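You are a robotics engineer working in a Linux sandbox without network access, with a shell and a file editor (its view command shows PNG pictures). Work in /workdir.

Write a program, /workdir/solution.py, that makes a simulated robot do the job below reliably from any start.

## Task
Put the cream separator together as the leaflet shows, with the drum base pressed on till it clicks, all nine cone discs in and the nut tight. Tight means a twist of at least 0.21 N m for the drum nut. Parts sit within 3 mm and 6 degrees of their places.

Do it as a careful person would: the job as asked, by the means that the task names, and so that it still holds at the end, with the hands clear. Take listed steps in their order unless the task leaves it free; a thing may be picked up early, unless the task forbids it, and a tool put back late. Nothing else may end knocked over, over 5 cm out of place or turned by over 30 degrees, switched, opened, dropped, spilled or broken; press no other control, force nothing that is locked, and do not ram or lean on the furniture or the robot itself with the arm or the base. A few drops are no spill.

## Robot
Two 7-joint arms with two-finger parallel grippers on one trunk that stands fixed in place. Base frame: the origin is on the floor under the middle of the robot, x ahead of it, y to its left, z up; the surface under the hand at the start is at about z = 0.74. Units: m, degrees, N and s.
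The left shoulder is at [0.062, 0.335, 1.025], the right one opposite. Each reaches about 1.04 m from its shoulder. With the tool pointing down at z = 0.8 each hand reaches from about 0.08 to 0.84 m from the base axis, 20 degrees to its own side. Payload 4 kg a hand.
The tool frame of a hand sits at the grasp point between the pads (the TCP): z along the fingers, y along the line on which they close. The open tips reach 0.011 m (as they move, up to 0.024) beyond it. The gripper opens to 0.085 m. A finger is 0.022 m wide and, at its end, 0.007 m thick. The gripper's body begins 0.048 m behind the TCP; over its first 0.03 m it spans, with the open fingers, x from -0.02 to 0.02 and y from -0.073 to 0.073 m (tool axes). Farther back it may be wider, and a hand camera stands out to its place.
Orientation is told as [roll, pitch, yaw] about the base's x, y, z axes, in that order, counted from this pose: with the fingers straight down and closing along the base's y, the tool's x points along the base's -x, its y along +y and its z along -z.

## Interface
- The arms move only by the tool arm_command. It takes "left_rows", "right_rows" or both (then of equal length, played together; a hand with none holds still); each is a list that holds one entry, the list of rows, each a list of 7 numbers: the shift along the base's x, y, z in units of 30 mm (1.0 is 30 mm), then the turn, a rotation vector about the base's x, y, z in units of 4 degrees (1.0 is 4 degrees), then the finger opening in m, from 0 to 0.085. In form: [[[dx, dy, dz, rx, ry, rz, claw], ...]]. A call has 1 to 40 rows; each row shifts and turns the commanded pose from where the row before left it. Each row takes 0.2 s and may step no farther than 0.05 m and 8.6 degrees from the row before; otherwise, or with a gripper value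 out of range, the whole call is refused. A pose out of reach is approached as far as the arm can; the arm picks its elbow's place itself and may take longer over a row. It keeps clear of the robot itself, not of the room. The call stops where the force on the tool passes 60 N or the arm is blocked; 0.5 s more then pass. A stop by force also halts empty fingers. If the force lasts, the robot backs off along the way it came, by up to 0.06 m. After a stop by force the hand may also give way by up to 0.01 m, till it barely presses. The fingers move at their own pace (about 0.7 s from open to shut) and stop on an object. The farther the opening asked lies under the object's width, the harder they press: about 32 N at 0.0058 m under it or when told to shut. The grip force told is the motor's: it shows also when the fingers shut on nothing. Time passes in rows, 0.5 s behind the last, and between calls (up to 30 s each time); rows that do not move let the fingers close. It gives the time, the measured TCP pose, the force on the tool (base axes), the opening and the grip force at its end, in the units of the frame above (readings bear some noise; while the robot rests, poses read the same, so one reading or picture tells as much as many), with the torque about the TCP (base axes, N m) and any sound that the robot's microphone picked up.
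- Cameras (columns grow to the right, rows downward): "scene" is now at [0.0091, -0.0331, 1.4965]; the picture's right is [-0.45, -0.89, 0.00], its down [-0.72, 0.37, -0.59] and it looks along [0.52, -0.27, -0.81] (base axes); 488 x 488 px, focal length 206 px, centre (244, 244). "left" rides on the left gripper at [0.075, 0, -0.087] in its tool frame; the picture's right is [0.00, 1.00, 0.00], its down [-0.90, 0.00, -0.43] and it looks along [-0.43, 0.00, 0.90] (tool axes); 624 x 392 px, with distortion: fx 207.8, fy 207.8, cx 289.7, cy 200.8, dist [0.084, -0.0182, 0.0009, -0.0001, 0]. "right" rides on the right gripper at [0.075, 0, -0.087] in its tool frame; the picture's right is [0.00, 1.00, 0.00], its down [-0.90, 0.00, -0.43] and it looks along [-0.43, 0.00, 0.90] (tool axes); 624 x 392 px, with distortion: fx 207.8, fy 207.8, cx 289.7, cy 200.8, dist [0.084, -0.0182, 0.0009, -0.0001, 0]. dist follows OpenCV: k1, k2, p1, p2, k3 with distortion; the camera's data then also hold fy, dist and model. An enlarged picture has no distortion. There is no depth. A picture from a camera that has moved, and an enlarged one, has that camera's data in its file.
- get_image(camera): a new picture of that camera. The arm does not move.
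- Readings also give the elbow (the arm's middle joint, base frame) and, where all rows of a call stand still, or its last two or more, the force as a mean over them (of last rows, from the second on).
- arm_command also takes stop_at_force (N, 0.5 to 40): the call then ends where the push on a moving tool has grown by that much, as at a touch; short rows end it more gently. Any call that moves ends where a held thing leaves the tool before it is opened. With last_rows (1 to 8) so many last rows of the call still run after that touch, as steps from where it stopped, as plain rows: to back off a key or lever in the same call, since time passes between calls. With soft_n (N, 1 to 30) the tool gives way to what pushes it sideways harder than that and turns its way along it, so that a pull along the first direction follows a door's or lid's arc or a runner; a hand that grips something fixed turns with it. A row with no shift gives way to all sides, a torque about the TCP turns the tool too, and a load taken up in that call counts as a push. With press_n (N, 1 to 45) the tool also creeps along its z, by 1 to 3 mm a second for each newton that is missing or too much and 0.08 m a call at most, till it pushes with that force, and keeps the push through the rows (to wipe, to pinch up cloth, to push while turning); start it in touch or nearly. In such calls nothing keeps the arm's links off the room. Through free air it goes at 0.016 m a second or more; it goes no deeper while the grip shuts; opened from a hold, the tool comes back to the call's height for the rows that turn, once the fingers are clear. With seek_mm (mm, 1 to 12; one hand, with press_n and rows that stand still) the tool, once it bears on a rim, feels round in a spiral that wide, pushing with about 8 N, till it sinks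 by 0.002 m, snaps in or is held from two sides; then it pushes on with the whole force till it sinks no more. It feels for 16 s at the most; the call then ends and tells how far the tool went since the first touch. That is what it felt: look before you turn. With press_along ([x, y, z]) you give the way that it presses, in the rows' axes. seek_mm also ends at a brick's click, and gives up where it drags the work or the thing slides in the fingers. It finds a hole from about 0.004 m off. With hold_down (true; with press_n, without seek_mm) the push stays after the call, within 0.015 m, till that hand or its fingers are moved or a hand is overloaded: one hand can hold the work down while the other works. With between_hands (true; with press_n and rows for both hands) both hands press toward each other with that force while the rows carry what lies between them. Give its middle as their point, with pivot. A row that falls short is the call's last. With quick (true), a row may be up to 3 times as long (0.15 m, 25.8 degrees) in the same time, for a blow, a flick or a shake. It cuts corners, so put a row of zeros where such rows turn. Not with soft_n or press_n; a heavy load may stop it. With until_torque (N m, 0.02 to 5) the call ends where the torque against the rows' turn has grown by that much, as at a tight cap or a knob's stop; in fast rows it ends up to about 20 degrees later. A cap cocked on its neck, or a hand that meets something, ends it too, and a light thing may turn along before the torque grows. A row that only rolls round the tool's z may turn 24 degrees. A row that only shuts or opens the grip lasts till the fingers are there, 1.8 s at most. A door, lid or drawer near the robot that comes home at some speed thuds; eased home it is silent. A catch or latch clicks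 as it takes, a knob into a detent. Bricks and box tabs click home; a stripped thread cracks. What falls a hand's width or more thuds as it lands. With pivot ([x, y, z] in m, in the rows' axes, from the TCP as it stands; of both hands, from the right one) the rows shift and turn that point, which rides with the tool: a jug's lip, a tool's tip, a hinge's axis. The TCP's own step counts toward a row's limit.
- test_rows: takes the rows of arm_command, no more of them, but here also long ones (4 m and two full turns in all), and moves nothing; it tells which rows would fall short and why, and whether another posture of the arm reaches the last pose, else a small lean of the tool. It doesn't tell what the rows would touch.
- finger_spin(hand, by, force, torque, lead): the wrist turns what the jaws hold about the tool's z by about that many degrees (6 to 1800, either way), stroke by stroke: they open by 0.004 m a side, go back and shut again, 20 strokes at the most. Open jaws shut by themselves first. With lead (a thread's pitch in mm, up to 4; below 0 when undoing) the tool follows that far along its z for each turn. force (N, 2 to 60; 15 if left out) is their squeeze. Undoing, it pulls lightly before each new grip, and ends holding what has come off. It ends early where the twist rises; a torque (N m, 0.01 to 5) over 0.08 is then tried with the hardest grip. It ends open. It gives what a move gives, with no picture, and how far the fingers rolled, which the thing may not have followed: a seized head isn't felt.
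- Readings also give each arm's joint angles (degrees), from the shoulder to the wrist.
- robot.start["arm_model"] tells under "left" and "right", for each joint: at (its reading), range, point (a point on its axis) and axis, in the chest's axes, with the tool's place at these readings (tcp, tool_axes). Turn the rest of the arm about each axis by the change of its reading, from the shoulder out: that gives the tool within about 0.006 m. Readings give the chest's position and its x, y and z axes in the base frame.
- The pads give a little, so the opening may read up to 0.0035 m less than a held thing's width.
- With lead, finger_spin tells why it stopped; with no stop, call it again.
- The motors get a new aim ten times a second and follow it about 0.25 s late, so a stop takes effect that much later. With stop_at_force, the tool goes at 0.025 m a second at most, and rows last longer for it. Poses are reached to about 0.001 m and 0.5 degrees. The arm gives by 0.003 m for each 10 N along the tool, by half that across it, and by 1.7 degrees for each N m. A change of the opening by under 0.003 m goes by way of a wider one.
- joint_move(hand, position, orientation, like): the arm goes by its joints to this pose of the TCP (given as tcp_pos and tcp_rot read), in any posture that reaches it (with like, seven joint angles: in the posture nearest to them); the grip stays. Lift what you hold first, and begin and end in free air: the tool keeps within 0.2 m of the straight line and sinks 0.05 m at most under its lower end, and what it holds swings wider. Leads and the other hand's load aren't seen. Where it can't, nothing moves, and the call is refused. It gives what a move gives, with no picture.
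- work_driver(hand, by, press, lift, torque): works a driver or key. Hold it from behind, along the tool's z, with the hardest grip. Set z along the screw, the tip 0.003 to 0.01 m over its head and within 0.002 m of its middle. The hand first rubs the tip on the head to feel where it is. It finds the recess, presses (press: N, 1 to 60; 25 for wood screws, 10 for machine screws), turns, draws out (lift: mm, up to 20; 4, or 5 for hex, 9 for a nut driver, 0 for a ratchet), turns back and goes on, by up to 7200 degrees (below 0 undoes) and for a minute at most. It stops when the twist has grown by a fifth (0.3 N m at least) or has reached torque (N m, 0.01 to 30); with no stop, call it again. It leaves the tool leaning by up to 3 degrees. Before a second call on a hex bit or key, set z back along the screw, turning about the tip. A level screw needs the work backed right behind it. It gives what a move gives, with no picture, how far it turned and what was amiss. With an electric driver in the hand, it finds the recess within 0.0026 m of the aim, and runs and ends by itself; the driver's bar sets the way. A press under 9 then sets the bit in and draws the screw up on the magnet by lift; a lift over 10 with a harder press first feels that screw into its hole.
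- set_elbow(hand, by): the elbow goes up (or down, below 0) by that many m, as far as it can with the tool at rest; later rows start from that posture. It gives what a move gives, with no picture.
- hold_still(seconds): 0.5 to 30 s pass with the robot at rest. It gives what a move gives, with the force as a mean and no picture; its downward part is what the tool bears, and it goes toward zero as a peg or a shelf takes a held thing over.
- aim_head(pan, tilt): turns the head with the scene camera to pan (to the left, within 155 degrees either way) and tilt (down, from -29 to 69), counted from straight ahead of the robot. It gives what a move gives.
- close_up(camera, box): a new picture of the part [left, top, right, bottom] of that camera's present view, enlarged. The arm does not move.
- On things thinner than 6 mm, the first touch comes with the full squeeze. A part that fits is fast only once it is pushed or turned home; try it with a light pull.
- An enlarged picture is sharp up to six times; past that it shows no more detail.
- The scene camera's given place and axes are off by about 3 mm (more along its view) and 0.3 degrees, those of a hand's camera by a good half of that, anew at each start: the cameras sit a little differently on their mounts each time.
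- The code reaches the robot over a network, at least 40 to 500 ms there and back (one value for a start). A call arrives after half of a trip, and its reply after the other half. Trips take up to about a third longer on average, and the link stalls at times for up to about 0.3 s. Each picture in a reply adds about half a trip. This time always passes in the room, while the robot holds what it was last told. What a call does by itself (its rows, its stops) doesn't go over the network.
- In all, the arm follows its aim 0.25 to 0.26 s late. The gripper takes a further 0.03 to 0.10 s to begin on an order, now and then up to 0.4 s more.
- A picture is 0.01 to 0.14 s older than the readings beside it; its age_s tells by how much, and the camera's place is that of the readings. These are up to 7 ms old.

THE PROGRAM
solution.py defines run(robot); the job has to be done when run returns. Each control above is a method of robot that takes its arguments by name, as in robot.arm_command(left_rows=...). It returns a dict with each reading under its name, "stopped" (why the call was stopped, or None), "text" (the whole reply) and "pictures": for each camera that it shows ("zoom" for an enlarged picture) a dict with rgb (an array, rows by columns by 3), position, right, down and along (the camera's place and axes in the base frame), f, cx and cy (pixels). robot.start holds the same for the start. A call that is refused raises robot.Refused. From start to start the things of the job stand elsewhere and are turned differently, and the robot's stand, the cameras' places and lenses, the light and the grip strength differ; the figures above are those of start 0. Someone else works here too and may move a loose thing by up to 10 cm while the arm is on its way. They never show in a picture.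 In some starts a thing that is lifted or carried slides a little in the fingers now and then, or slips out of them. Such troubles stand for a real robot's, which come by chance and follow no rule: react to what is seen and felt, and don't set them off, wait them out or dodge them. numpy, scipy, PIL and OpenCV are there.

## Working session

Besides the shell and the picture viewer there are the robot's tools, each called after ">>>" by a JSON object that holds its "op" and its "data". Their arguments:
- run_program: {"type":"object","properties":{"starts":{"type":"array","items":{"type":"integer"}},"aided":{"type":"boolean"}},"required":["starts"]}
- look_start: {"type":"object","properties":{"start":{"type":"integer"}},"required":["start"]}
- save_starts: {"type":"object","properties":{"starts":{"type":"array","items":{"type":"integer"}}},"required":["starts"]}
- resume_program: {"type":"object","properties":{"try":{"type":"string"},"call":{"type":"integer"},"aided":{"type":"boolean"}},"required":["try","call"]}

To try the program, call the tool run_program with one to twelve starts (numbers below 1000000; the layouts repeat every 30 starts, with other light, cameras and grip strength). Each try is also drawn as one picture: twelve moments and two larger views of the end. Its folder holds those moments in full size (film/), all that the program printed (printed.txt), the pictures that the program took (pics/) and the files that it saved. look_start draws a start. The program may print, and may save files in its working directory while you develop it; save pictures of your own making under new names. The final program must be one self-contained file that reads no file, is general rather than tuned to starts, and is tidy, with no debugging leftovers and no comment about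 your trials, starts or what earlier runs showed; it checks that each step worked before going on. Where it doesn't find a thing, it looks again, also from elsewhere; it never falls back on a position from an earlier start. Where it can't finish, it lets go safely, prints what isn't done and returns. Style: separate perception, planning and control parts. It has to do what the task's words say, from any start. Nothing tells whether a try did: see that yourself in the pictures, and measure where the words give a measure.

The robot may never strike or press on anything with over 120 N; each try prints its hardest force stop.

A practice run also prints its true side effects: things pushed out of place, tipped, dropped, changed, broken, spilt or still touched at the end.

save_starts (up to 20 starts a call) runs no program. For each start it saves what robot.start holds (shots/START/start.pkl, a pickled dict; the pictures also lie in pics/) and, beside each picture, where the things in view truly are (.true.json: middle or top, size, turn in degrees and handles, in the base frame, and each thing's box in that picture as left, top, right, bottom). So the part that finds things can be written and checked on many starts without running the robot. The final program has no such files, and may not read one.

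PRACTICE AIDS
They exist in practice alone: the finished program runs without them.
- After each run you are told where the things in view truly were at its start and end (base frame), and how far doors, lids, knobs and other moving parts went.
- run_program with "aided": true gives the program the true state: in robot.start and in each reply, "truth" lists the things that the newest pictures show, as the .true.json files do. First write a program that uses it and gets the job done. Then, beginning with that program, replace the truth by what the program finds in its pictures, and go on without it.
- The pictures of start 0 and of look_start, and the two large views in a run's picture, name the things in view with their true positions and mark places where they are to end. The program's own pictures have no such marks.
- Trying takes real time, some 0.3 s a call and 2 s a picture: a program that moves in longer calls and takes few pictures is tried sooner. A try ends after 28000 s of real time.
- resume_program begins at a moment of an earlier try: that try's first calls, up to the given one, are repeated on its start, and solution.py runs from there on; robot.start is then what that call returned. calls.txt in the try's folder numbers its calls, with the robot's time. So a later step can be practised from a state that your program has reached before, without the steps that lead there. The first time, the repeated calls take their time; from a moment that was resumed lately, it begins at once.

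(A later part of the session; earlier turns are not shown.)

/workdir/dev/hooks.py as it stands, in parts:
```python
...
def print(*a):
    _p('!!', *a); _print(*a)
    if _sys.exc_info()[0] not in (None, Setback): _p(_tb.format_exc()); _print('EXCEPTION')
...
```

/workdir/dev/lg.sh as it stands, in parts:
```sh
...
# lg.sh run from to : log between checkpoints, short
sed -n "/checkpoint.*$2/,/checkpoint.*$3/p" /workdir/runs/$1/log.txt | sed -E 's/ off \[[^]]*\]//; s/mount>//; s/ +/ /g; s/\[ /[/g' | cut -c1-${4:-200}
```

```bash
cd /workdir/dev; sed -n 1,300p src/40_planning.py
```

```text
# ======================================================================================================
# Planning
# ======================================================================================================

UPPER_ARM, FOREARM, WRIST = 420.0, 314.0, 309.0
WIDE_OPEN = 85.0
HOVER = 70.0  # how far off a part the hand has its last look at it
WITHDRAWN = 130.0  # how far off the other hand it turns on its side for a handover


class Reach:
    """What an arm can do with its elbow up."""

    def __init__(self, shoulder):
        self.shoulder = shoulder
        self.shunned = []  # poses of the hand that have just let it down

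    def joints(self, hand):
        """The ways from the shoulder to the elbow and to the wrist."""
        to_wrist = hand.p + WRIST * hand.axis - self.shoulder
        span, along = np.linalg.norm(to_wrist, axis=-1, keepdims=True), unit(to_wrist)
        ahead = (UPPER_ARM ** 2 - FOREARM ** 2 + span ** 2) / (2 * span)
        aside = np.sqrt(np.maximum(UPPER_ARM ** 2 - ahead ** 2, 0))
        return along * ahead + unit(UP - along * along[..., 2:]) * aside, to_wrist

    def strain(self, hand):
        """How near the arm is to its limits with the hand at this pose; infinite beyond them."""
        elbow, wrist = self.joints(hand)
        hinge = np.cross(wrist - elbow, -hand.axis)
        shares = np.abs([(np.linalg.norm(wrist, axis=-1) - 497) / 227,
                         (angle_between(wrist - elbow, -hand.axis) - 64) / 50,
                         angle_between(hinge, np.cross(UP, wrist)) / 120,
                         angle_between(hinge, -hand.R[..., 1]) / 165])
        doubt = sum(4 * np.exp(-((hand.p - other.p) ** 2).sum(-1) / 60 ** 2 - ((hand.R - other.R) ** 2).sum((-2, -1)))
                    for other in self.shunned)
        return np.where(shares.max(0) < 1, (shares ** 8).sum(0) + doubt, np.inf)

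    def winding(self, hand, wrist_roll=0.0):
        """The hand's yaw, counted on so that the last joint never has to pass its stop between two poses."""
        middle = bearing(hand.p + WRIST * hand.axis - self.shoulder) + 180 + wrist_roll
        return middle + wrapped(bearing(hand.R[:, 1]) - 90 - middle)


class Bench:
    """What stands where."""

    def __init__(self):
        self.table = Thing(TABLE, Pose(TABLE_HEIGHT * UP))
        self.mats, self.fixtures, self.loose, self.stack = [], [], [], []

    @property
    def ground(self):
        return [self.table, *self.mats]

    def standing(self, *but):
        return [thing for thing in self.fixtures + self.loose + self.stack if thing not in but]

    def obstacles(self, *but):
        return self.ground + self.standing(*but)

    def without(self, part):
        other = copy(self)
        other.loose = [thing for thing in self.loose if thing is not part]
        return other

    def over_stack(self, place):
        return np.linalg.norm((place - self.stack[0].pose.p)[:2]) < 65

    def level(self, places):
        """The height of the table or mat at these places."""
        probes = np.insert(np.asarray(places, float)[..., :2], 2, TABLE_HEIGHT + MAT_THICKNESS / 2, axis=-1)
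        return TABLE_HEIGHT + MAT_THICKNESS * np.any([mat.distance(probes) < 0 for mat in self.mats], axis=0)

    def spots(self, centre, radius, gap):
        """Points on the ground round the centre."""
        places = Sheet([centre - radius, centre + radius], gap).places.reshape(-1, 2)
        return np.insert(places, 2, self.level(places), axis=1)

    def spots_among(self, centre, radius, gap):
        """Points all through the space round the centre in which a part may come to lie on or in other things."""
        ground = self.spots(centre, radius, gap)
        ground = ground[np.linalg.norm((ground - centre)[:, :2], axis=1) < radius]
        tops = np.max([top_of([thing]) * (np.linalg.norm((ground - thing.middle)[:, :2], axis=1) < thing.radius + 15)
                       for thing in self.stack + self.loose], axis=0)
        levels = [ground + height * UP for height in np.arange(gap, 270, gap)]
        return np.concatenate([level[(tops - 94 < level[:, 2]) & (level[:, 2] < tops + gap / 2)] for level in levels])

    @property
    def hiders(self):
        """The big things behind which others may be hidden."""
        return self.stack + [thing for thing in self.fixtures if thing.shape is LEAFLET]

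    def waiting(self, shape):
        return [part for part in self.loose if part.shape is shape]

    def stacked(self, shape):
        return [thing for thing in self.stack if thing.shape is shape]

    @property
    def to_mount(self):
        return ORDER[len(self.stack[1:]):]

    def add_loose(self, part):
        """Notes a part, never sunk into the ground, and the peg or rails that it waits on."""
        points = part.skin()
        height = (points[:, 2] - self.level(points)).min()
        part.pose = part.pose.shifted(max(-height, 0) * UP)
        self.loose.append(part)
        if part.shape in RAISED and 4 < height < 30 and self.mats and clearance(part.pose.p[None], self.fixtures) > 20:
            mat = min(self.mats, key=lambda mat: np.linalg.norm(mat.pose.p - part.pose.p))
            self.fixtures.append(Thing(RAILS if part.shape is RING else PEG, Pose(part.pose.p, mat.pose.R)))

    def move_stack(self, member, pose):
        """Moves the stack over the table so that this member of it comes to the pose."""
        motion = yawed(pose.heading, pose.p * (1, 1, 0)) @ yawed(member.pose.heading, member.pose.p * (1, 1, 0)).inverse
        for thing in self.stack:
            thing.pose = motion @ thing.pose


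def top_of(things):
    return max(thing.skin()[:, 2].max() for thing in things)


def hand_points(opening, load=None):
    """Points all over the hand, and over what it holds, in the hand's frame."""
    return np.concatenate([fingers(round(opening)).skin(4.0), PALM.skin(14.0)] + ([load.skin()] if load else []))


def hand_body(hand, opening):
    return [Thing(fingers(round(opening)), hand), Thing(PALM, hand)]


@dataclass
class Hold:
    """Where the fingers take a part: across `width`, with their tips at height `tips`, never under `floor`.

    They open by `play` more than that, and may stay higher by `spare` where something is in their way.
    """
    width: float
    tips: float
    floor: float
    play: float
    most_lean: float = 40.0
    off_axis: float = 0.0
    spare: float = 0.0


HOLDS = {
    DRUM: Hold(16, 64, 50, 24), RING: Hold(70, -5, -7.5, 12, most_lean=30, spare=5.2),
    DISC: Hold(58, -9, -14.5, 14, spare=9.2), TOP_DISC: Hold(28, 15.5, 13.5, 16), HOOD: Hold(38, 62.5, 60.5, 16),
    NUT: Hold(32.2, 2.5, 2, 12, spare=4), CHAMBER: Hold(68.8, 15, 12.5, 14),
    FLOAT: Hold(14, 13.8, 13.3, 16, most_lean=30), BOWL: Hold(2.6, 50, 47, 13, most_lean=20, off_axis=73.9),
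    MILK_SPOUT: Hold(4.0, 21, 20, 13, most_lean=20, off_axis=53.7),
    CREAM_SPOUT: Hold(4.0, 21, 20, 13, most_lean=20, off_axis=53.7)}


# Where else a part can be taken, however it lies: the height, the distance from the axis, the width,
# and how steep the line is on which the fingers close.
PINCHES = {
    DRUM: ((40, 0, 16, 0), (6, 0, 77.6, 0)),
    RING: ((1.75, 0, 70, 0), (1.75, 32.4, 3.5, 90)),
    **dict.fromkeys((DISC, TOP_DISC), ((1, 0, 58, 0), (2.8, 25.2, 3.6, 53))),
    HOOD: ((10, 0, 68.9, 0), (30, 0, 68.9, 0), (8, 32.4, 4, 0)),
    NUT: ((6, 0, 32.2, 0), (6, 12, 12.1, 90)),
    **dict.fromkeys(SPOUTS, ((25, 53.7, 4, 0), (10, 48, 14.5, 0))),
    CHAMBER: ((23, 0, 68.8, 0), (1.5, 49.4, 2.9, 0), (5, 49, 10, 90)),
    FLOAT: ((3, 0, 57.8, 0), (5.5, 22, 11, 90)),
    BOWL: ((57, 73.9, 2.6, 0), (4, 0, 78.6, 0))}


@dataclass
class Grip:
    hand: Pose  # in the part's frame
    width: float
    opening: float
    cost: float
    spare: float = 0.0
    grounded: bool = False  # whether the finger tips go down to the ground


def round_grips(shape):
    hold = HOLDS[shape]
    for lean in np.arange(0, hold.most_lean + 1, 10):
        contact = max(hold.tips + 4, hold.floor + 4 * np.cos(np.radians(lean)) + 11 * np.sin(np.radians(lean)))
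        for side, yaw in product({hold.off_axis, -hold.off_axis}, ALL_ROUND):
            hand = Pose().spun(yaw) @ Pose((0, side, contact), turned(pitch=lean)).raised(tip_reach(hold.width) - 4)
            yield Grip(hand, hold.width, hold.width + hold.play, lean / 10, hold.spare)
            if hold.tips < 0:
                rise = -hold.tips - 3
                yield Grip(hand.shifted(rise * UP), hold.width, hold.width + 7, lean / 10 + 3, hold.spare - rise)


def plug_grips(pose):
    """A standing plug is pinched from above; a lying one is taken aslant, by its handle or its stem."""
    if pose.tilt < 30:
        for lean, yaw in product((0, 15, 30), (90, 270)):
            hand = Pose().spun(yaw) @ Pose((0, 0, 70), turned(pitch=lean)).raised(tip_reach(10))
            yield Grip(hand, 10.0, 28.0, lean / 10)
        return
    top_up = Pose().spun(0 if pose.R[2, 0] > 0 else 180)
    for slant, flip, (width, place, cost) in product((35, 45, 60, 75, 90, 105), (0, 180), ((34, 61, 0), (10, 35, 1))):
        tips = (11 * abs(np.cos(np.radians(slant))) - 5, 0, place + slant / 9)
        hand = top_up @ Pose(tips, turned(pitch=slant)).raised(tip_reach(width)).spun(flip)
        lean = (pose @ hand).tilt
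        yield Grip(hand, width, width + 12, cost + lean / 30 + max(slant - 45, 0) / 45 + flip / 180, spare=3.5)


def grips(part):
    return plug_grips(part.pose) if part.shape is PLUG else round_grips(part.shape)


def rescue_grips(part):
    """Grips from above on a part that has fallen over."""
    for (height, off_axis, width, slope), lean, depth in product(PINCHES[part.shape], range(-180, 180, 15), (4, 8)):
        for side in (1, -1) if off_axis else (1,):
            pinch = Pose((0, side * off_axis, height), turned(roll=side * slope) @ turned(pitch=lean))
            hands = Pose().spun(ALL_ROUND + bearing(part.pose.R[2])) @ pinch.raised(tip_reach(width) - depth)
            for hand, there in zip(hands, part.pose @ hands):
                skew = abs(there.R[2, 1])
                if there.tilt < 55 and skew < 0.8:
                    opening = min(width + 12 + 2 * depth * skew * bool(slope), WIDE_OPEN)
                    yield Grip(hand, width, opening, there.tilt / 30 + skew + 4 / depth + bool(slope), spare=2.0)


def over_ground(grip, part, bench):
    """The grip, raised where the shut fingers would go into the ground; None if that takes too much."""
    hand = part.pose @ grip.hand
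    if hand.p[2] > TABLE_HEIGHT + 45 and hand.tilt < 45:
        return grip
    tips = hand @ np.concatenate([fingers(round(opening)).skin(4.0) for opening in (grip.width, grip.opening)])
    depth = (bench.level(tips) - tips[:, 2]).max()
    if depth < -1.2:
        return grip
    if depth > grip.spare + 2.2:
        return None
    return replace(grip, hand=part.pose.inverse @ hand.shifted(depth * UP), opening=min(grip.opening, grip.width + 9),
                   cost=grip.cost + 2 * max(depth - grip.spare, 0), grounded=True)


@dataclass
class Goal:
    """Where a part is to be set down from above."""
    base: Thing  # what it comes to rest on, or is guided by
    choices: Pose  # the poses that it may have, in the frame of the base
    entry: float  # the height over them at which it may first touch
    staging: float  # a height over them at which it is clear of everything
    most_lean: float = 90.0  # of the hand

    @property
    def poses(self):
        return self.base.pose @ self.choices


# For each part: the part that guides it, its height on that when seated, and when it may first touch.
SEATS = {
    DRUM: (HOUSING, 61.2, 78), RING: (DRUM, 5.2, 50), DISC: (DRUM, 13.1, 85), TOP_DISC: (DRUM, 12.2, 85),
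    HOOD: (DRUM, 8.5, 65), NUT: (DRUM, 81.4, 96), MILK_SPOUT: (HOUSING, 103.1, 140),
    CREAM_SPOUT: (MILK_SPOUT, 26.0, 33), CHAMBER: (CREAM_SPOUT, 26.0, 33), FLOAT: (CHAMBER, 10.2, 37),
    BOWL: (CHAMBER, 27.0, 37), PLUG: (BOWL, 10.0, 26)}
DISC_PITCH = 4.0
HEADINGS = {MILK_SPOUT: [-50], CREAM_SPOUT: [50], PLUG: [0, 180]}  # from the label's, as the leaflet shows them


def seat_for(shape, bench):
    guide_shape, height, entry = SEATS[shape]
    guide = bench.stacked(guide_shape)[0]
    if shape in (DISC, TOP_DISC):
        height += DISC_PITCH * len(bench.stacked(DISC))
    headings = np.add(HEADINGS.get(shape, ALL_ROUND), bench.stack[0].pose.heading - guide.pose.heading)
    staging = top_of(bench.stack) + 22 - guide.pose.p[2] - height
    return Goal(guide, yawed(headings, height * UP), entry - height, staging, 3.0 if shape is NUT else 90.0)


def resting_place(shape, pose, bench):
    """The goal of putting a part down in this pose."""
    spins = [0] if shape in HEADINGS or pose.tilt > 10 else ALL_ROUND
    return Goal(bench.table, bench.table.pose.inverse @ pose.spun(spins), 20.0, 45.0)


def plan_setting(reach, goal, load, opening, bench, hand_now):
    """The best of the goal's poses for this load, as (cost, index), or None."""
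    hands = goal.poses @ load.pose.inverse
    costs = (reach.strain(hands) + reach.strain(hands.shifted(goal.staging * UP))
             + angle_between(hands.R[..., 1], hand_now.R[:, 1]) / 180)
    costs[hands.tilt > goal.most_lean] = np.inf
    others = [thing for thing in bench.standing(*bench.stack) if thing.shape not in (PEG, RAILS)]
    points = hand_points(opening)
    for index in np.argsort(costs):
        if np.isinf(costs[index]):
            break
        if (clearance(hands[index] @ points, others, 8) > 6
                and clearance(hands[index].raised(11) @ points, bench.ground, 3) > -5):
            return costs[index], index
    return None


def free_way_in(part, grip, bench):
    """The room that the open hand has on its way down to this grip."""
    points = part.pose @ grip.hand @ hand_points(grip.opening)
    points = np.concatenate([points + height * UP for height in (0, 6, 12, 20, 30)])
```

```bash
cd /workdir/dev; sed -n 300,522p src/40_planning.py
```

```text
    points = np.concatenate([points + height * UP for height in (0, 6, 12, 20, 30)])
    if (clearance(points, [part], 3) < 0.4 or clearance(points + 2 * UP, bench.ground, 3) < 0
            or clearance(part.pose @ grip.hand @ fingers(round(grip.width)).skin(4.0), [part], 3) < -1.6):
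        return 0.0
    return clearance(points, bench.standing(part), 12)


def ranked(reach, part, candidates, bench, hand_now):
    """The grips that this arm can reach over the ground, as (cost, grip), the easiest first."""
    candidates = list(filter(None, (over_ground(grip, part, bench) for grip in candidates)))
    if not candidates:
        return []
    hands = [part.pose @ grip.hand for grip in candidates]
    hands = Pose([hand.p for hand in hands], [hand.R for hand in hands])
    costs = ([grip.cost for grip in candidates] + reach.strain(hands) + reach.strain(hands.shifted(HOVER * UP))
             + angle_between(hands.R[..., 1], hand_now.R[:, 1]) / 180)
    return [(costs[index], candidates[index]) for index in np.argsort(costs) if np.isfinite(costs[index])]


def plan_grip(reach, part, goal, bench, hand_now, most_cost=np.inf):
    """The best grip with which this arm can take the part and bring it to the goal: (cost, grip) or None."""
    bench, best = bench.without(part), None
    for cost, grip in ranked(reach, part, grips(part), bench, hand_now):
        if cost >= most_cost:
            break
        load = Thing(part.shape, grip.hand.inverse)
        setting = plan_setting(reach, goal, load, grip.width + 8, bench, part.pose @ grip.hand)
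        if setting and cost + setting[0] < most_cost:
            room = free_way_in(part, grip, bench)
            if room > 1.5 and cost + setting[0] + 6 / room - 0.5 < most_cost:
                most_cost = cost + setting[0] + 6 / room - 0.5
                best = most_cost, grip
    return best


def can_swing(reach, hand, points, bench):
    """Whether the hand can turn about its TCP from upright to this pose."""
    poses = sweep(hand.aligned(UP), hand, 0, np.linspace(0, 1, 13))
    return (all(np.isfinite(reach.strain(pose)) for pose in poses)
            and all(clearance(pose @ points, bench.obstacles(), 21) > 20 for pose in poses[::-2]))


def meeting_poses(giver, taker, giving, taking):
    """Poses of a part in the air at which two arms can reach these hand poses on it, the easiest first."""
    level = Pose().aligned(taking.axis - giving.axis).R.T
    side = np.sign(taker.shoulder[1])
    turns = np.array([turned(yaw=yaw) @ turned(roll=-90 * side) @ turned(yaw=spin) @ level
                      for yaw, spin in product((-25, 0, 25), ALL_ROUND)])
    places = np.array(list(product((380, 470), (-240, -120, 0, 120), (900, 980, 1060, 1140))))
    poses = Pose(np.repeat(places, len(turns), axis=0), np.tile(turns, (len(places), 1, 1)))
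    costs = poses.p[:, 2] / 150
    for reach, hands in ((giver, poses @ giving), (taker, poses @ taking)):
        costs = costs + reach.strain(hands) + reach.strain(hands.raised(WITHDRAWN))
        costs[hands.tilt > 105] = np.inf
    return [poses[index] for index in np.argsort(costs)[:150] if np.isfinite(costs[index])]


def plan_handover(giver, taker, load, width, goal, bench):
    """Where the load is passed on, and the other hand's grip that gets it to the goal: (pose, grip) or None."""
    giving, options = load.pose.inverse, []
    for grip in round_grips(load.shape):
        points = grip.hand @ np.concatenate([hand_points(grip.opening), fingers(round(grip.width)).skin(4.0)])
        ways = [points + back * way for back in (0, 15, 40) for way in (grip.hand.axis, -giving.axis)]
        room = clearance(np.concatenate(ways), hand_body(giving, width) + hand_body(giving, width + 10), 15)
        if room > 4:
            options.append((grip.cost + 20 / room, grip))
    onward = (grip for _, grip in sorted(options, key=lambda option: option[0])
              if plan_setting(taker, goal, Thing(load.shape, grip.hand.inverse), grip.width + 8, bench, Pose()))
    for grip in islice(onward, 6):
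        for pose in meeting_poses(giver, taker, giving, grip.hand):
            if all(can_swing(reach, (pose @ hand).raised(back), hand_points(70, Thing(load.shape, hand.inverse)), bench)
                   for (reach, hand), back in product(((giver, giving), (taker, grip.hand)), (0, WITHDRAWN))):
                return pose, grip
    return None


def plan_rescue(giver, taker, part, goal, bench, hand_now):
    """A grip with which one arm can take a fallen part and pass it to the other: (cost, grip) or None."""
    bench, options = bench.without(part), []
    for cost, grip in ranked(giver, part, rescue_grips(part), bench, hand_now):
        room = free_way_in(part, grip, bench)
        if room > 1.5:
            options.append((cost + 6 / room, grip))
        if len(options) > 20:
            break
    for cost, grip in sorted(options, key=lambda option: option[0])[::4]:
        if plan_handover(giver, taker, Thing(part.shape, grip.hand.inverse), grip.width, goal, bench):
            return cost, grip
    return None


def lowest_release(hand, openings, bench):
    """How far over this pose the hand has to stay to be clear of the stack and the ground, or None."""
    tips = hand @ np.concatenate([fingers(round(opening)).skin(4.0) for opening in openings])
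    skin = np.concatenate([thing.skin() for thing in bench.stack])
    for height in np.arange(0, 60, 1.0):
        if (clearance(tips + height * UP, bench.stack + bench.ground, 3) > 0.5
                and Thing(PALM, hand.shifted(height * UP)).distance(skin).min() > 3):
            return height
    return None


def plan_nudge(reach, part, seat):
    """Where shut fingers touch the high side of a part that hangs over its seat, and their drag; or None."""
    offset = (part.pose.p - seat.p) * (1, 1, 0)
    outward = unit(offset - 30 * part.pose.axis * (1, 1, 0))
    tips = seat.p * (1, 1, 0) + outward * np.clip(offset @ outward + 31, 33, 38) + top_of([part]) * UP
    hands = yawed(bearing(outward) + np.array([-10, 0, 10, 170, 180, 190]), tips + tip_reach(0) * UP)
    costs = reach.strain(hands) + (0.2, 0, 0.2, 0.2, 0, 0.2)
    drag = -outward * np.clip(offset @ outward + 1, 2.5, tips @ outward - seat.p @ outward - 29.5)
    return (hands[np.argmin(costs)], drag) if np.isfinite(costs.min()) else None


def plan_shove(reach, part, bench):
    """Where shut fingers touch a part that no grip can take, and their way on from there; or None."""
    others, skin = bench.standing(part), part.skin(4.0)
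    prop = min(others, key=lambda thing: thing.distance(skin).min())
    away = unit((part.middle - prop.pose.p) * (1, 1, 0))
    for point in skin[np.argsort(-skin @ (UP + away))[:80:4]]:
        drop = np.clip(point[2] - bench.level(point) - 4, 0, 20)
        for hand in (yawed(bearing(away) + yaw, point + 4 * away + tip_reach(0) * UP) for yaw in (0, 180, 20, 160)):
            way = 32 * away - drop * UP
            points = np.concatenate([hand.shifted(share * way) @ hand_points(0) for share in (0, 0.25, 0.5, 1)])
            if reach.strain(hand) < 1.5 and clearance(points, others, 3) > 1:
                return hand, way
    return None


def free_places(part, attitude, bench, near):
    """Poses with this attitude in which the part could lie well clear of the rest, at four places near a point."""
    lying = Pose(-attitude @ part.shape.ball[0] * (part.shape is PLUG), attitude)
    lying.p[2] = -(part.shape.skin() @ attitude[2]).min()
    width = np.hypot(*(lying @ part.shape.skin())[:, :2].T).max() + 6
    outline = cv2.convexHull(np.concatenate([mat.skin(100.0) for mat in bench.mats])[:, :2].astype(np.float32))

    def free(spot):
        cover = spot + np.concatenate([round_points(radius, 10, 24) for radius in (width, width / 2, 0)])
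        return (cv2.pointPolygonTest(outline, tuple(spot[:2]), True) > width and (bench.level(cover) == spot[2]).all()
                and clearance(cover, bench.standing(part), 40) > 20)

    spots = sorted(bench.spots(near, 480.0, 30.0), key=lambda spot: np.linalg.norm(spot - near))
    return [yawed(heading, spot) @ lying for spot in islice(filter(free, spots), 0, 8, 2)
            for heading in (ALL_ROUND[::2] if part.shape in HEADINGS or lying.tilt > 10 else [0])]


def at_rest(part):
    """The attitude in which a part is laid down."""
    if part.shape is PLUG:
        return turned(pitch=92.7) @ turned(yaw=180 * (part.pose.R[2, 0] > 0))
    return np.eye(3)


# Lines of sight in the hand's frame that pass the fingers; the last one passes any load too.
AHEAD, TO_LEFT, TO_RIGHT, BESIDE = unit(np.array([(24, 0, -100), (20, 70, -100), (20, -70, -100), (-8, 75, -100)]))


def plan_view(reach, eye, point, sight, points, bench, hand_now, earlier=()):
    """A pose of the hand, unlike the earlier ones, at which the sight from its camera ends at the point, or None."""
    options = []
    for lean, yaw in product((-15, 0, 15, 30, 45), ALL_ROUND):
        turn = turned(pitch=lean, yaw=yaw)
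        hand = Pose(point - turn @ (eye + sight), turn)
        cost = reach.strain(hand) + abs(lean) / 45 + np.linalg.norm(hand_now.step_to(hand)[3:]) / 180
        for other in earlier:
            cost += 3 * np.exp(-(np.linalg.norm(other.step_to(hand)[3:]) / 70) ** 2)
            cost += 3 * np.exp(-(angle_between(other @ eye - point, hand @ eye - point) / 22) ** 2)
        options.append((cost, hand))
    for cost, hand in sorted(options, key=lambda option: option[0]):
        if np.isfinite(cost) and clearance(hand @ points, bench.obstacles()) > 20:
            return hand
    return None


def sweep(start, end, turn, shares):
    """Poses at these shares of the straight way from start to end, on which the hand yaws by `turn`."""
    step = start.step_to(end.stepped(np.r_[0, 0, 0, -turn * UP]))
    return [start.stepped(step * share).stepped(np.r_[0, 0, 0, turn * share * UP]) for share in shares]


def plan_route(reach, start, end, turn, points, obstacles, keep_low):
    """The lowest clear way up, across and down, as legs (from, to, yaw), or None.

    Where a leaning hand cannot go so high, it crosses upright. With `keep_low` it rises to a high end only near it.
    """
    def clear(pose):
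        return clearance(pose @ points, obstacles, 13) > 12

    def lifted(pose, level):
        return pose.shifted(max(level - pose.p[2], 0) * UP)

    def way(one, other, yaw):
        step = one.step_to(other)
        count = int(max(np.linalg.norm(step[:3]) / 15, abs(yaw) / 8, angle_between(one.axis, other.axis) / 4))
        return sweep(one, other, yaw, np.linspace(0, 1, count + 2))

    def stops(pose, level, upright):
        if not upright or pose.tilt < 3:
            return [pose, lifted(pose, level)]
        free = next(filter(clear, (pose.shifted(height * UP) for height in range(0, 150, 15))), pose)
        return [pose, free, lifted(free.aligned(UP), level)]

    def routes():
        back = (start.p - end.p) * (1, 1, 0)
        for level in np.arange(start.p[2] + 10, end.p[2] - 30, 10) if keep_low else ():
            feet = (end.shifted(gap * unit(back) + (level - end.p[2]) * UP)
                    for gap in np.arange(60, min(np.linalg.norm(back) - 20, 200), 15))
            for foot in islice(filter(clear, feet), 0, 3, 2):
                yield [start, lifted(start, level)], [foot, lifted(foot, end.p[2]), end]
        low, high = sorted((start.p[2], end.p[2]))
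        for level, upright in product([*np.arange(high, high + 300, 15), *np.arange(high, low, -30)], (False, True)):
            yield stops(start, level, upright), stops(end, level, upright)[::-1]

    fallback = None
    for first, last in routes():
        legs = [*zip(first, first[1:], [0, 0]), (first[-1], last[0], turn), *zip(last, last[1:], [0, 0])]
        reachable = all(np.isfinite(reach.strain(pose)) for leg in legs for pose in way(*leg)[1:-1])
        crossing = [leg for leg in legs if np.abs(leg[0].step_to(leg[1])[[0, 1, 3, 4, 5]]).max() > 0.1
                    or leg in legs[1:-1]]
        if (reachable or not fallback) and all(clear(pose) for leg in crossing for pose in way(*leg)):
            if reachable:
                return legs
            fallback = legs
    return fallback
```

```bash
cd /workdir/runs; ls 024_start30 | head -30; head -40 024_start30/calls.txt | cut -c1-250; head -c 3000 024_start30/log.txt; grep -c . 024_start*/log.txt
```

```text
calls.txt
film
film.png
log.txt
pics
printed.txt
solution.py
view0004.pkl
view0011.pkl
view0018.pkl
view0025.pkl
view0032.pkl
view0039.pkl
view0046.pkl
view0053.pkl
view0060.pkl
view0067.pkl
view0074.pkl
view0081.pkl
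1 2.1 s set_elbow
2 8.8 s arm_command
3 15.4 s arm_command
4 15.6 s close_up
5 20.5 s arm_command
6 26.4 s arm_command
7 27.5 s set_elbow
8 33.2 s arm_command
9 35.7 s set_elbow
10 40.5 s arm_command
11 40.6 s close_up
12 45.5 s arm_command
13 51.8 s arm_command
14 53.2 s set_elbow
15 58.9 s arm_command
16 61.4 s set_elbow
17 66.2 s arm_command
18 66.4 s close_up
19 71.3 s arm_command
20 77.5 s arm_command
21 78.8 s set_elbow
22 84.5 s arm_command
23 86.9 s set_elbow
24 91.7 s arm_command
25 91.8 s close_up
26 96.7 s arm_command
27 102.6 s arm_command
28 103.7 s set_elbow
29 109.4 s arm_command
30 111.8 s set_elbow
31 116.6 s arm_command
32 116.7 s close_up
33 121.7 s arm_command
34 127.5 s arm_command
35 128.6 s set_elbow
36 134.3 s arm_command
37 136.6 s set_elbow
38 141.4 s arm_command
39 141.5 s close_up
40 146.4 s arm_command
1 2s >use>park>travel>raise_elbow set_elbow r [ 432.6 -329.5 1109.4] [0 0 0] F [0.7 0.5 0.7] w85.2 q [116  88  12  86 170] {'by': 0.061590811694049986} 
2 9s rvey>use>park>travel>command  r [ 290.7 -661.  1150.3] [   0    0 -130] F [ 0.2  0.4 -0.1] w85.2 q [128  75  13  95  95]  
3 15s survey>travel>travel>command  l [ 500.4  230.5 1159.5] [ 0  0 90] F [-0.1 -0.2 -0.2] w85.2 q [-10  62   3  99  75]  
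5 20s rvey>use>park>travel>command  l [ 289.   659.3 1150.2] [  0   0 130] F [1.  0.1 0.6] w85.2 q [ 19  74  -4  95 110]  
6 26s survey>travel>travel>command  r [ 506.6 -103.9 1158.6] [  0   0 -94] F [-0.3 -0.5  0.6] w85.2 q [ 92  52  51 115  30]  right hand out of reach, approached as far as the arm can: row 22 (row 22: joint 1 at its end (1 is at the shoulder); short by 0.018 m and 2.0 degrees)
!! Setback: the right arm did not get there: out of reach.
7 28s >use>park>travel>raise_elbow set_elbow r [ 506.6 -103.9 1158.9] [  0   0 -94] F [-1.1  0.7  0.5] w85.2 q [ 95  52  48 114  31] {'by': 0.07045318916130282} right hand out of reach, approached as far as the arm can: row 1
8 33s rvey>use>park>travel>command  r [ 291.1 -659.2 1152.6] [   0    0 -130] F [-0.3 -0.1 -0.2] w85.2 q [ 84  75  37 106  70]  
9 36s >use>park>travel>raise_elbow set_elbow r [ 291.3 -659.6 1153.1] [   0    0 -130] F [ 0.2 -0.4  0.1] w85.2 q [134  74  11  95  97] {'by': 0.06679309035745791} 
10 40s survey>travel>travel>command  l [ 500.2  229.6 1160.5] [ 0  0 90] F [0.3 1.  1. ] w85.2 q [-11  61   4  99  74]  
12 46s rvey>use>park>travel>command  l [ 289.5  659.8 1149.2] [  0   0 130] F [-0.8  0.6 -0.2] w85.2 q [ 19  74  -4  94 110]  
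13 52s survey>travel>travel>command  r [ 503.6 -103.6 1158. ] [  0   0 -94] F [ 0.6 -0.6  0.2] w85.2 q [ 84  53  56 118  27]  right hand out of reach, approached as far as the arm can: row 22 (row 22: joint 1, 6 at its end (1 is at the shoulder); short by 0.019 m and 1.0 degrees)
!! Setback: the right arm did not get there: out of reach.
14 53s >use>park>travel>raise_elbow set_elbow r [ 503.5 -103.6 1158.1] [  0   0 -94] F [-0.3 -0.3 -0.3] w85.2 q [101  53  43 111  34] {'by': 0.08497005460199739} right hand out of reach, approached as far as the arm can: row 1
15 59s rvey>use>park>travel>command  r [ 291.1 -659.8 1150.2] [   0    0 -130] F [-0.5  0.5 -0.1] w85.2 q [ 81  75  39 107  68]  
16 61s >use>park>travel>raise_elbow set_elbow r [ 291.2 -659.8 1150.4] [   0    0 -130] F [ 0.   0.5 -0.5] w85.2 q [132  74  11  95  97] {'by': 0.07214436235206835} 
17 66s survey>travel>travel>command  l [ 499.8  229.6 1160.4] [ 0  0 90] F [0.5 0.9 0.3] w85.2 q [-11  61   4  99  74]  
19 71s rvey>use>park>travel>command  l [ 291.3  659.4 1149.9] [  0   0 130] F [-0.5  0.   1. ] w85.2 q [ 18  74  -4  94 109]  
20 78s survey>travel>travel>command  r [ 505.4 -105.3 1159.1] [  0   0 -94] F [0.4 0.6 0.2] w85.2 q [ 86  52  55 118  28]  right hand out of reach, approached as far as the arm can: row 22 (row 22: joint 1, 6 at its end (1 is at the shoulder); short by 0.02 024_start18/log.txt:681
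024_start19/log.txt:659
024_start30/log.txt:87
024_start31/log.txt:592
024_start32/log.txt:527
024_start33/log.txt:580
024_start34/log.txt:529
024_start35/log.txt:523
024_start36/log.txt:575
024_start37/log.txt:740
024_start42/log.txt:533
024_start43/log.txt:516
```

```bash
cd /workdir; ls shots | head -30; python3 -c "
import pickle, numpy as np
np.set_printoptions(precision=3, suppress=True, linewidth=200)
s=pickle.load(open('shots/0/start.pkl','rb'))
for side in ('left','right'):
    m=s['arm_model'][side]
    for k,v in m.items(): print(side,k); print(np.array(v))
print(s['text'])
"
for s in $(ls shots); do python3 -c "
import pickle,sys
s=pickle.load(open('shots/$s/start.pkl','rb'))
print($s, s['left_joint angles'], s['right_joint angles'], s['right_tcp_pos'], s['right_elbow'])"; done
```

```text
0
1
10
11
12
13
14
15
16
17
18
19
2
3
4
5
6
7
8
9
left at
[ 22.48  35.38 -15.71  45.94   9.14  99.58 146.12]
left range
[[-175.  175.]
 [-126.  126.]
 [-175.  175.]
 [   2.  145.]
 [-175.  175.]
 [-117.  117.]
 [-175.  175.]]
left point
[[ 0.06   0.33  -0.128]
 [ 0.062  0.335  0.   ]
 [ 0.177  0.294  0.172]
 [ 0.286  0.243  0.344]
 [ 0.453  0.123  0.38 ]
 [ 0.54   0.065  0.397]
 [ 0.539  0.064  0.23 ]]
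left axis
[[ 0.     0.    -1.   ]
 [ 0.382  0.924  0.   ]
 [ 0.535 -0.221  0.815]
 [ 0.572  0.805 -0.157]
 [ 0.819 -0.549  0.167]
 [ 0.557  0.83  -0.   ]
 [ 0.    -0.    -1.   ]]
left slides
[False False False False False False False]
left tcp
[0.539 0.064 0.088]
left tool_axes
[[-1. -0.  0.]
 [-0.  1. -0.]
 [ 0. -0. -1.]]
right at
[-52.23  35.61 -91.46  90.75  35.61  90.21 140.62]
right range
[[-175.  175.]
 [-126.  126.]
 [-175.  175.]
 [   2.  145.]
 [-175.  175.]
 [-117.  117.]
 [-175.  175.]]
right point
[[ 0.06  -0.33  -0.128]
 [ 0.056 -0.333  0.   ]
 [ 0.126 -0.434  0.171]
 [ 0.198 -0.527  0.346]
 [ 0.355 -0.391  0.35 ]
 [ 0.437 -0.323  0.351]
 [ 0.437 -0.323  0.183]]
right axis
[[ 0.     0.     1.   ]
 [ 0.79   0.613  0.   ]
 [-0.357  0.46  -0.813]
 [-0.518  0.627  0.582]
 [-0.773 -0.635 -0.004]
 [-0.635  0.773 -0.   ]
 [-0.001 -0.     1.   ]]
right slides
[False False False False False False False]
right tcp
[ 0.437 -0.323  0.041]
right tool_axes
[[-1.    -0.    -0.001]
 [-0.     1.     0.   ]
 [ 0.001  0.    -1.   ]]
time: 0.0
left_tcp_pos: [0.5394, 0.0645, 1.1128]
left_tcp_rot: [0.0, 0.0, 0.0]
left_force: [-1.0, -0.3, -0.6]
left_ft_torque: [-0.01, -0.02, 0.01]
left_gripper_width: 0.0851
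left_grasp_force: 0.1
left_joint angles: [22.5, 35.4, -15.7, 45.9, 9.1, 99.6, 146.1]
left_elbow: [0.2867, 0.2438, 1.3724]
right_tcp_pos: [0.4371, -0.3229, 1.0662]
right_tcp_rot: [0.0, 0.0, 0.0]
right_force: [0.5, 0.3, 0.5]
right_ft_torque: [0.01, 0.0, 0.0]
right_gripper_width: 0.0851
right_grasp_force: 0.1
right_joint angles: [-52.2, 35.6, -91.5, 90.7, 35.6, 90.2, 140.6]
right_elbow: [0.1985, -0.5302, 1.3724]
chest position: [0.0001, 0.0, 1.0246]
chest axes: [[1.0, 0.0004, 0.0], [-0.0004, 1.0, 0.0], [0.0, 0.0, 1.0]]
head pan, tilt: [-26.9, 54.1]
0 [22.5, 35.4, -15.7, 45.9, 9.1, 99.6, 146.1] [-52.2, 35.6, -91.5, 90.7, 35.6, 90.2, 140.6] [0.4371, -0.3229, 1.0662] [0.1985, -0.5302, 1.3724]
1 [-17.3, 34.2, -61.5, 77.3, 29.8, 85.4, 138.0] [-21.8, 17.7, -59.1, 83.5, 15.1, 87.2, 143.2] [0.4188, -0.1899, 1.1048] [0.1747, -0.3836, 1.4259]
10 [-30.8, 35.2, -73.1, 85.3, 33.7, 84.3, 137.3] [-9.5, 17.8, -45.3, 86.5, 12.7, 80.9, 143.7] [0.428, -0.168, 1.0693] [0.1802, -0.3579, 1.4256]
11 [1.3, 23.0, -41.9, 80.1, 15.2, 82.6, 137.2] [-46.9, 28.5, -81.6, 82.7, 28.3, 92.4, 147.7] [0.4484, -0.3072, 1.1042] [0.1862, -0.4799, 1.3951]
12 [-4.1, 20.2, -22.7, 85.2, 7.9, 76.2, 160.7] [-24.1, 30.6, -53.4, 82.4, 24.6, 79.1, 149.9] [0.5132, -0.2624, 1.0237] [0.2467, -0.4225, 1.3907]
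13 [-10.9, 17.1, -24.4, 90.9, 7.3, 73.5, 165.3] [4.7, 18.0, -31.7, 77.4, 9.4, 87.2, 144.4] [0.4386, -0.1375, 1.1018] [0.1852, -0.3293, 1.4278]
14 [20.1, 36.1, -21.0, 53.4, 12.2, 92.3, 143.2] [23.6, 21.6, 60.1, 88.0, -18.8, 81.3, -142.3] [0.4599, -0.4584, 1.0551] [0.2101, -0.2746, 1.4144]
15 [20.8, 23.1, -19.4, 71.3, 7.5, 86.8, 140.8] [32.3, 25.9, 68.8, 79.4, -24.1, 90.5, -145.7] [0.4891, -0.4088, 1.0917] [0.225, -0.2377, 1.4049]
16 [8.9, 16.0, -23.7, 77.6, 6.4, 87.7, 148.0] [-25.2, 33.1, -65.8, 82.7, 30.1, 83.3, 139.5] [0.494, -0.2264, 1.0379] [0.2603, -0.4394, 1.3837]
17 [29.1, 25.3, 61.5, 78.5, -22.1, 88.9, -149.6] [10.0, 20.8, -30.1, 72.5, 10.3, 89.3, 141.4] [0.4465, -0.1092, 1.1074] [0.2072, -0.3116, 1.4204]
18 [9.8, 35.1, -31.4, 67.8, 17.7, 81.6, 141.0] [24.3, 40.1, 66.1, 76.1, -36.2, 86.0, -141.4] [0.5635, -0.416, 1.0082] [0.3115, -0.2242, 1.3423]
19 [-33.5, 20.1, -73.4, 85.7, 19.3, 88.4, 140.5] [-18.8, 31.0, -55.2, 83.4, 25.5, 78.9, 142.6] [0.4999, -0.2131, 1.0206] [0.2573, -0.404, 1.3874]
2 [23.3, 38.6, -21.2, 43.2, 13.3, 99.9, 142.1] [-46.8, 35.7, -87.2, 89.7, 35.7, 88.6, 139.2] [0.451, -0.3034, 1.0567] [0.2167, -0.5124, 1.3688]
3 [-4.6, 17.6, -40.8, 81.7, 11.4, 84.9, 144.1] [-40.7, 35.2, -82.1, 87.5, 34.9, 87.5, 138.7] [0.4652, -0.2809, 1.0529] [0.2333, -0.4944, 1.3726]
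4 [-7.5, 32.1, -48.0, 74.4, 23.5, 83.4, 141.4] [-36.6, 19.7, -74.6, 89.0, 19.0, 85.8, 141.5] [0.4046, -0.2183, 1.0931] [0.1615, -0.4201, 1.422]
5 [-12.1, 31.8, -50.5, 79.5, 24.4, 80.0, 141.7] [-18.1, 30.4, -54.8, 81.4, 24.8, 80.8, 143.2] [0.5009, -0.2107, 1.0335] [0.2563, -0.4008, 1.3912]
6 [1.9, 8.0, -19.2, 87.2, 2.6, 85.2, 158.8] [-4.5, 30.3, -40.9, 75.9, 19.6, 80.7, 144.5] [0.5167, -0.1675, 1.0321] [0.2697, -0.3523, 1.3898]
7 [-2.8, 16.5, -37.7, 79.9, 10.0, 87.0, 145.7] [-17.7, 29.6, -53.1, 81.9, 23.7, 80.1, 144.2] [0.5002, -0.2128, 1.0323] [0.2504, -0.3976, 1.3912]
8 [-0.6, 12.6, -28.3, 86.4, 6.0, 82.6, 152.0] [-7.0, 18.2, -44.2, 82.5, 12.6, 84.3, 143.1] [0.4317, -0.159, 1.0869] [0.1858, -0.3547, 1.4264]
9 [-57.1, 33.1, -91.5, 92.1, 33.2, 89.0, 144.6] [26.0, 25.3, -12.8, 79.3, 5.6, 76.0, 141.0] [0.4561, -0.0594, 1.0208] [0.2239, -0.2568, 1.4071]
```

```bash
cd /workdir/runs; for s in 30 31 32 33 34 35 36 37 42 43 18 19; do echo "=== $s"; grep 'park>travel' 024_start$s/log.txt | sed -E 's/.*(set_elbow|command ) ([lr]) \[([^]]*)\] \[[^]]*\] F \[[^]]*\] w[0-9.]* q (\[[^]]*\]).*/\1 \2 \4/' | tr -s ' ' | awk '{printf "%s;", $0}' | sed 's/command //g; s/set_elbow/E/g' | cut -c1-900; echo; done
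```

```text
=== 30
E r [116 88 12 86 170];r [128 75 13 95 95];l [ 19 74 -4 95 110];E r [ 95 52 48 114 31];r [ 84 75 37 106 70];E r [134 74 11 95 97];l [ 19 74 -4 94 110];E r [101 53 43 111 34];r [ 81 75 39 107 68];E r [132 74 11 95 97];l [ 18 74 -4 94 109];E r [100 52 44 112 33];r [ 81 75 39 107 68];E r [127 75 12 95 96];l [ 18 74 -4 94 109];E r [ 96 52 48 113 31];r [ 84 75 37 106 70];E r [131 74 12 95 96];l [ 20 74 -4 94 110];E r [ 95 52 48 114 32];r [ 84 75 37 106 70];E r [126 75 13 95 95];l [ 19 74 -4 94 110];E r [ 97 52 46 113 32];r [ 81 75 39 108 68];E r [126 74 14 96 95];l [ 18 74 -4 94 109];E r [ 94 52 49 114 31];r [ 82 75 38 107 69];E r [128 75 12 95 95];l [ 18 74 -4 95 109];E r [ 94 52 49 114 31];r [ 80 75 39 108 67];E r [130 75 12 95 96];l [ 18 74 -4 95 109];E r [ 96 52 47 113 32];r [ 80 75 39 107 67];E r [129 75 12 95 96];l [ 17 74 -4 94 109];E r [ 96 52 47 113 32];r [ 83 76 37 106 70];E r [134 

=== 31
E r [-25 90 9 71 160];r [ 13 74 -3 94 108];l [ 22 74 -5 94 110];r [ 21 78 -4 93 112];r [ 24 74 -5 94 111];l [ 14 74 -3 94 108];r [ 15 74 -3 94 108];l [ 47 74 -11 96 117];r [ 80 75 39 108 67];E r [134 75 11 95 98];

=== 32
E r [-47 91 12 78 164];r [-10 73 2 94 103];l [ 46 75 -10 95 116];r [ 3 73 -1 94 106];l [ 72 80 -15 96 120];l [ 70 75 -18 98 125];E l [ 53 75 -12 96 118];r [ 35 75 -7 95 113];

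=== 33
E r [-34 81 12 81 157];r [ 6 74 -1 94 107];l [ 17 74 -3 94 109];r [14 79 1 95 60];r [ 16 74 -3 94 109];l [-5 80 -1 92 86];l [ -3 74 1 94 104];r [ 2 80 -3 91 96];r [ 5 74 -1 94 106];l [20 87 -7 77 25];l [ 48 75 -11 95 117];r [ 22 74 -5 95 110];l [ 81 2 -80 108 -12];

=== 34
E r [-25 83 11 74 162];r [ 11 74 -2 94 108];l [ 22 74 -5 94 110];r [ 14 73 -3 95 108];r [ 13 74 -3 94 108];l [12 87 -3 87 30];l [ 17 74 -4 95 109];r [ 97 75 27 100 80];E r [138 75 9 94 99];

=== 35
r [ -6 73 1 94 104];l [ 10 74 -2 94 107];r [ 12 75 -2 94 108];r [ 13 74 -3 95 108];l [39 88 -4 88 40];l [ 34 74 -7 95 113];r [-17 73 4 94 102];l [ 63 74 -16 97 122];r [ 7 74 -2 94 107];

=== 36
E r [-58 84 13 88 146];r [-18 73 4 94 102];l [ 23 74 -5 94 110];r [23 83 1 94 56];r [ 29 74 -6 94 111];l [-21 74 5 94 103];l [-19 73 4 94 101];r [ 6 73 -2 95 106];l [28 81 -5 93 98];l [ 32 74 -7 95 113];r [ 38 74 -8 95 114];

=== 37
E r [-27 83 10 77 166];r [ 8 74 -2 94 107];l [ 12 74 -2 94 108];r [ 14 76 -2 94 110];r [ 15 74 -3 95 109];l [74 90 8 89 27];l [ 88 75 34 104 72];E l [127 75 13 95 95];r [ 97 75 28 100 79];E r [134 75 11 95 98];l [ 59 77 -13 95 118];l [ 59 75 -14 96 120];r [48 85 -7 91 98];r [ 51 75 -12 96 118];l [34 85 -5 88 40];l [ 63 74 -16 97 122];r [ 31 74 -6 95 112];

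=== 42
r [ 0 73 0 94 106];l [ 13 74 -3 95 108];r [ 15 76 -3 94 110];r [ 17 74 -3 95 109];l [95 80 23 97 75];l [ 98 75 27 100 80];E l [128 75 13 95 95];r [ 80 76 39 107 67];E r [128 75 12 95 96];E l [98 42 65 96 2];l [98 40 65 97 3];E l [98 41 65 96 2];l [96 40 67 97 2];E l [98 40 65 96 2];l [98 39 65 97 3];E l [98 39 65 97 3];l [98 39 65 97 3];E l [98 39 65 97 3];l [98 39 65 97 3];E l [98 39 65 97 3];l [98 37 65 98 3];E l [99 37 64 98 3];l [98 38 64 97 3];E l [98 38 64 97 3];l [96 37 65 99 3];E l [98 37 64 98 4];l [96 36 66 99 3];E l [97 37 65 99 3];l [ 94 37 67 100 3];E l [98 37 63 98 4];l [98 36 63 99 4];

=== 43
r [ 5 74 -1 94 107];l [ 20 74 -4 95 110];r [ 23 80 -3 92 111];r [ 26 74 -5 95 111];l [ 56 84 -5 93 104];l [ 59 75 -14 96 120];r [ 76 75 43 110 64];E r [131 75 11 95 97];

=== 18
E r [ 22 75 -11 77 -161];r [ 2 74 -1 94 27];r [ 0 74 0 94 105];l [ 16 74 -3 94 109];r [ 18 75 -3 94 110];r [ 19 74 -4 94 109];l [64 93 20 93 9];l [ 80 75 39 108 67];E l [135 75 10 94 98];r [-28 86 -1 88 69];r [-24 73 5 95 100];l [137 79 -6 86 69];l [148 74 7 94 101];r [ 71 79 41 110 46];r [ 78 75 41 109 66];E r [122 75 14 95 93];l [ 6 8 -4 118 -56];

=== 19
E r [-26 84 10 75 156];r [ 13 74 -3 94 108];l [ 3 74 -1 94 106];r [ 25 78 -4 93 112];r [ 28 75 -5 94 111];l [ 37 74 -8 95 113];r [ 39 75 -8 95 114];l [34 88 0 92 98];l [ 46 74 -10 96 116];r [ 13 74 -3 94 108];
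```

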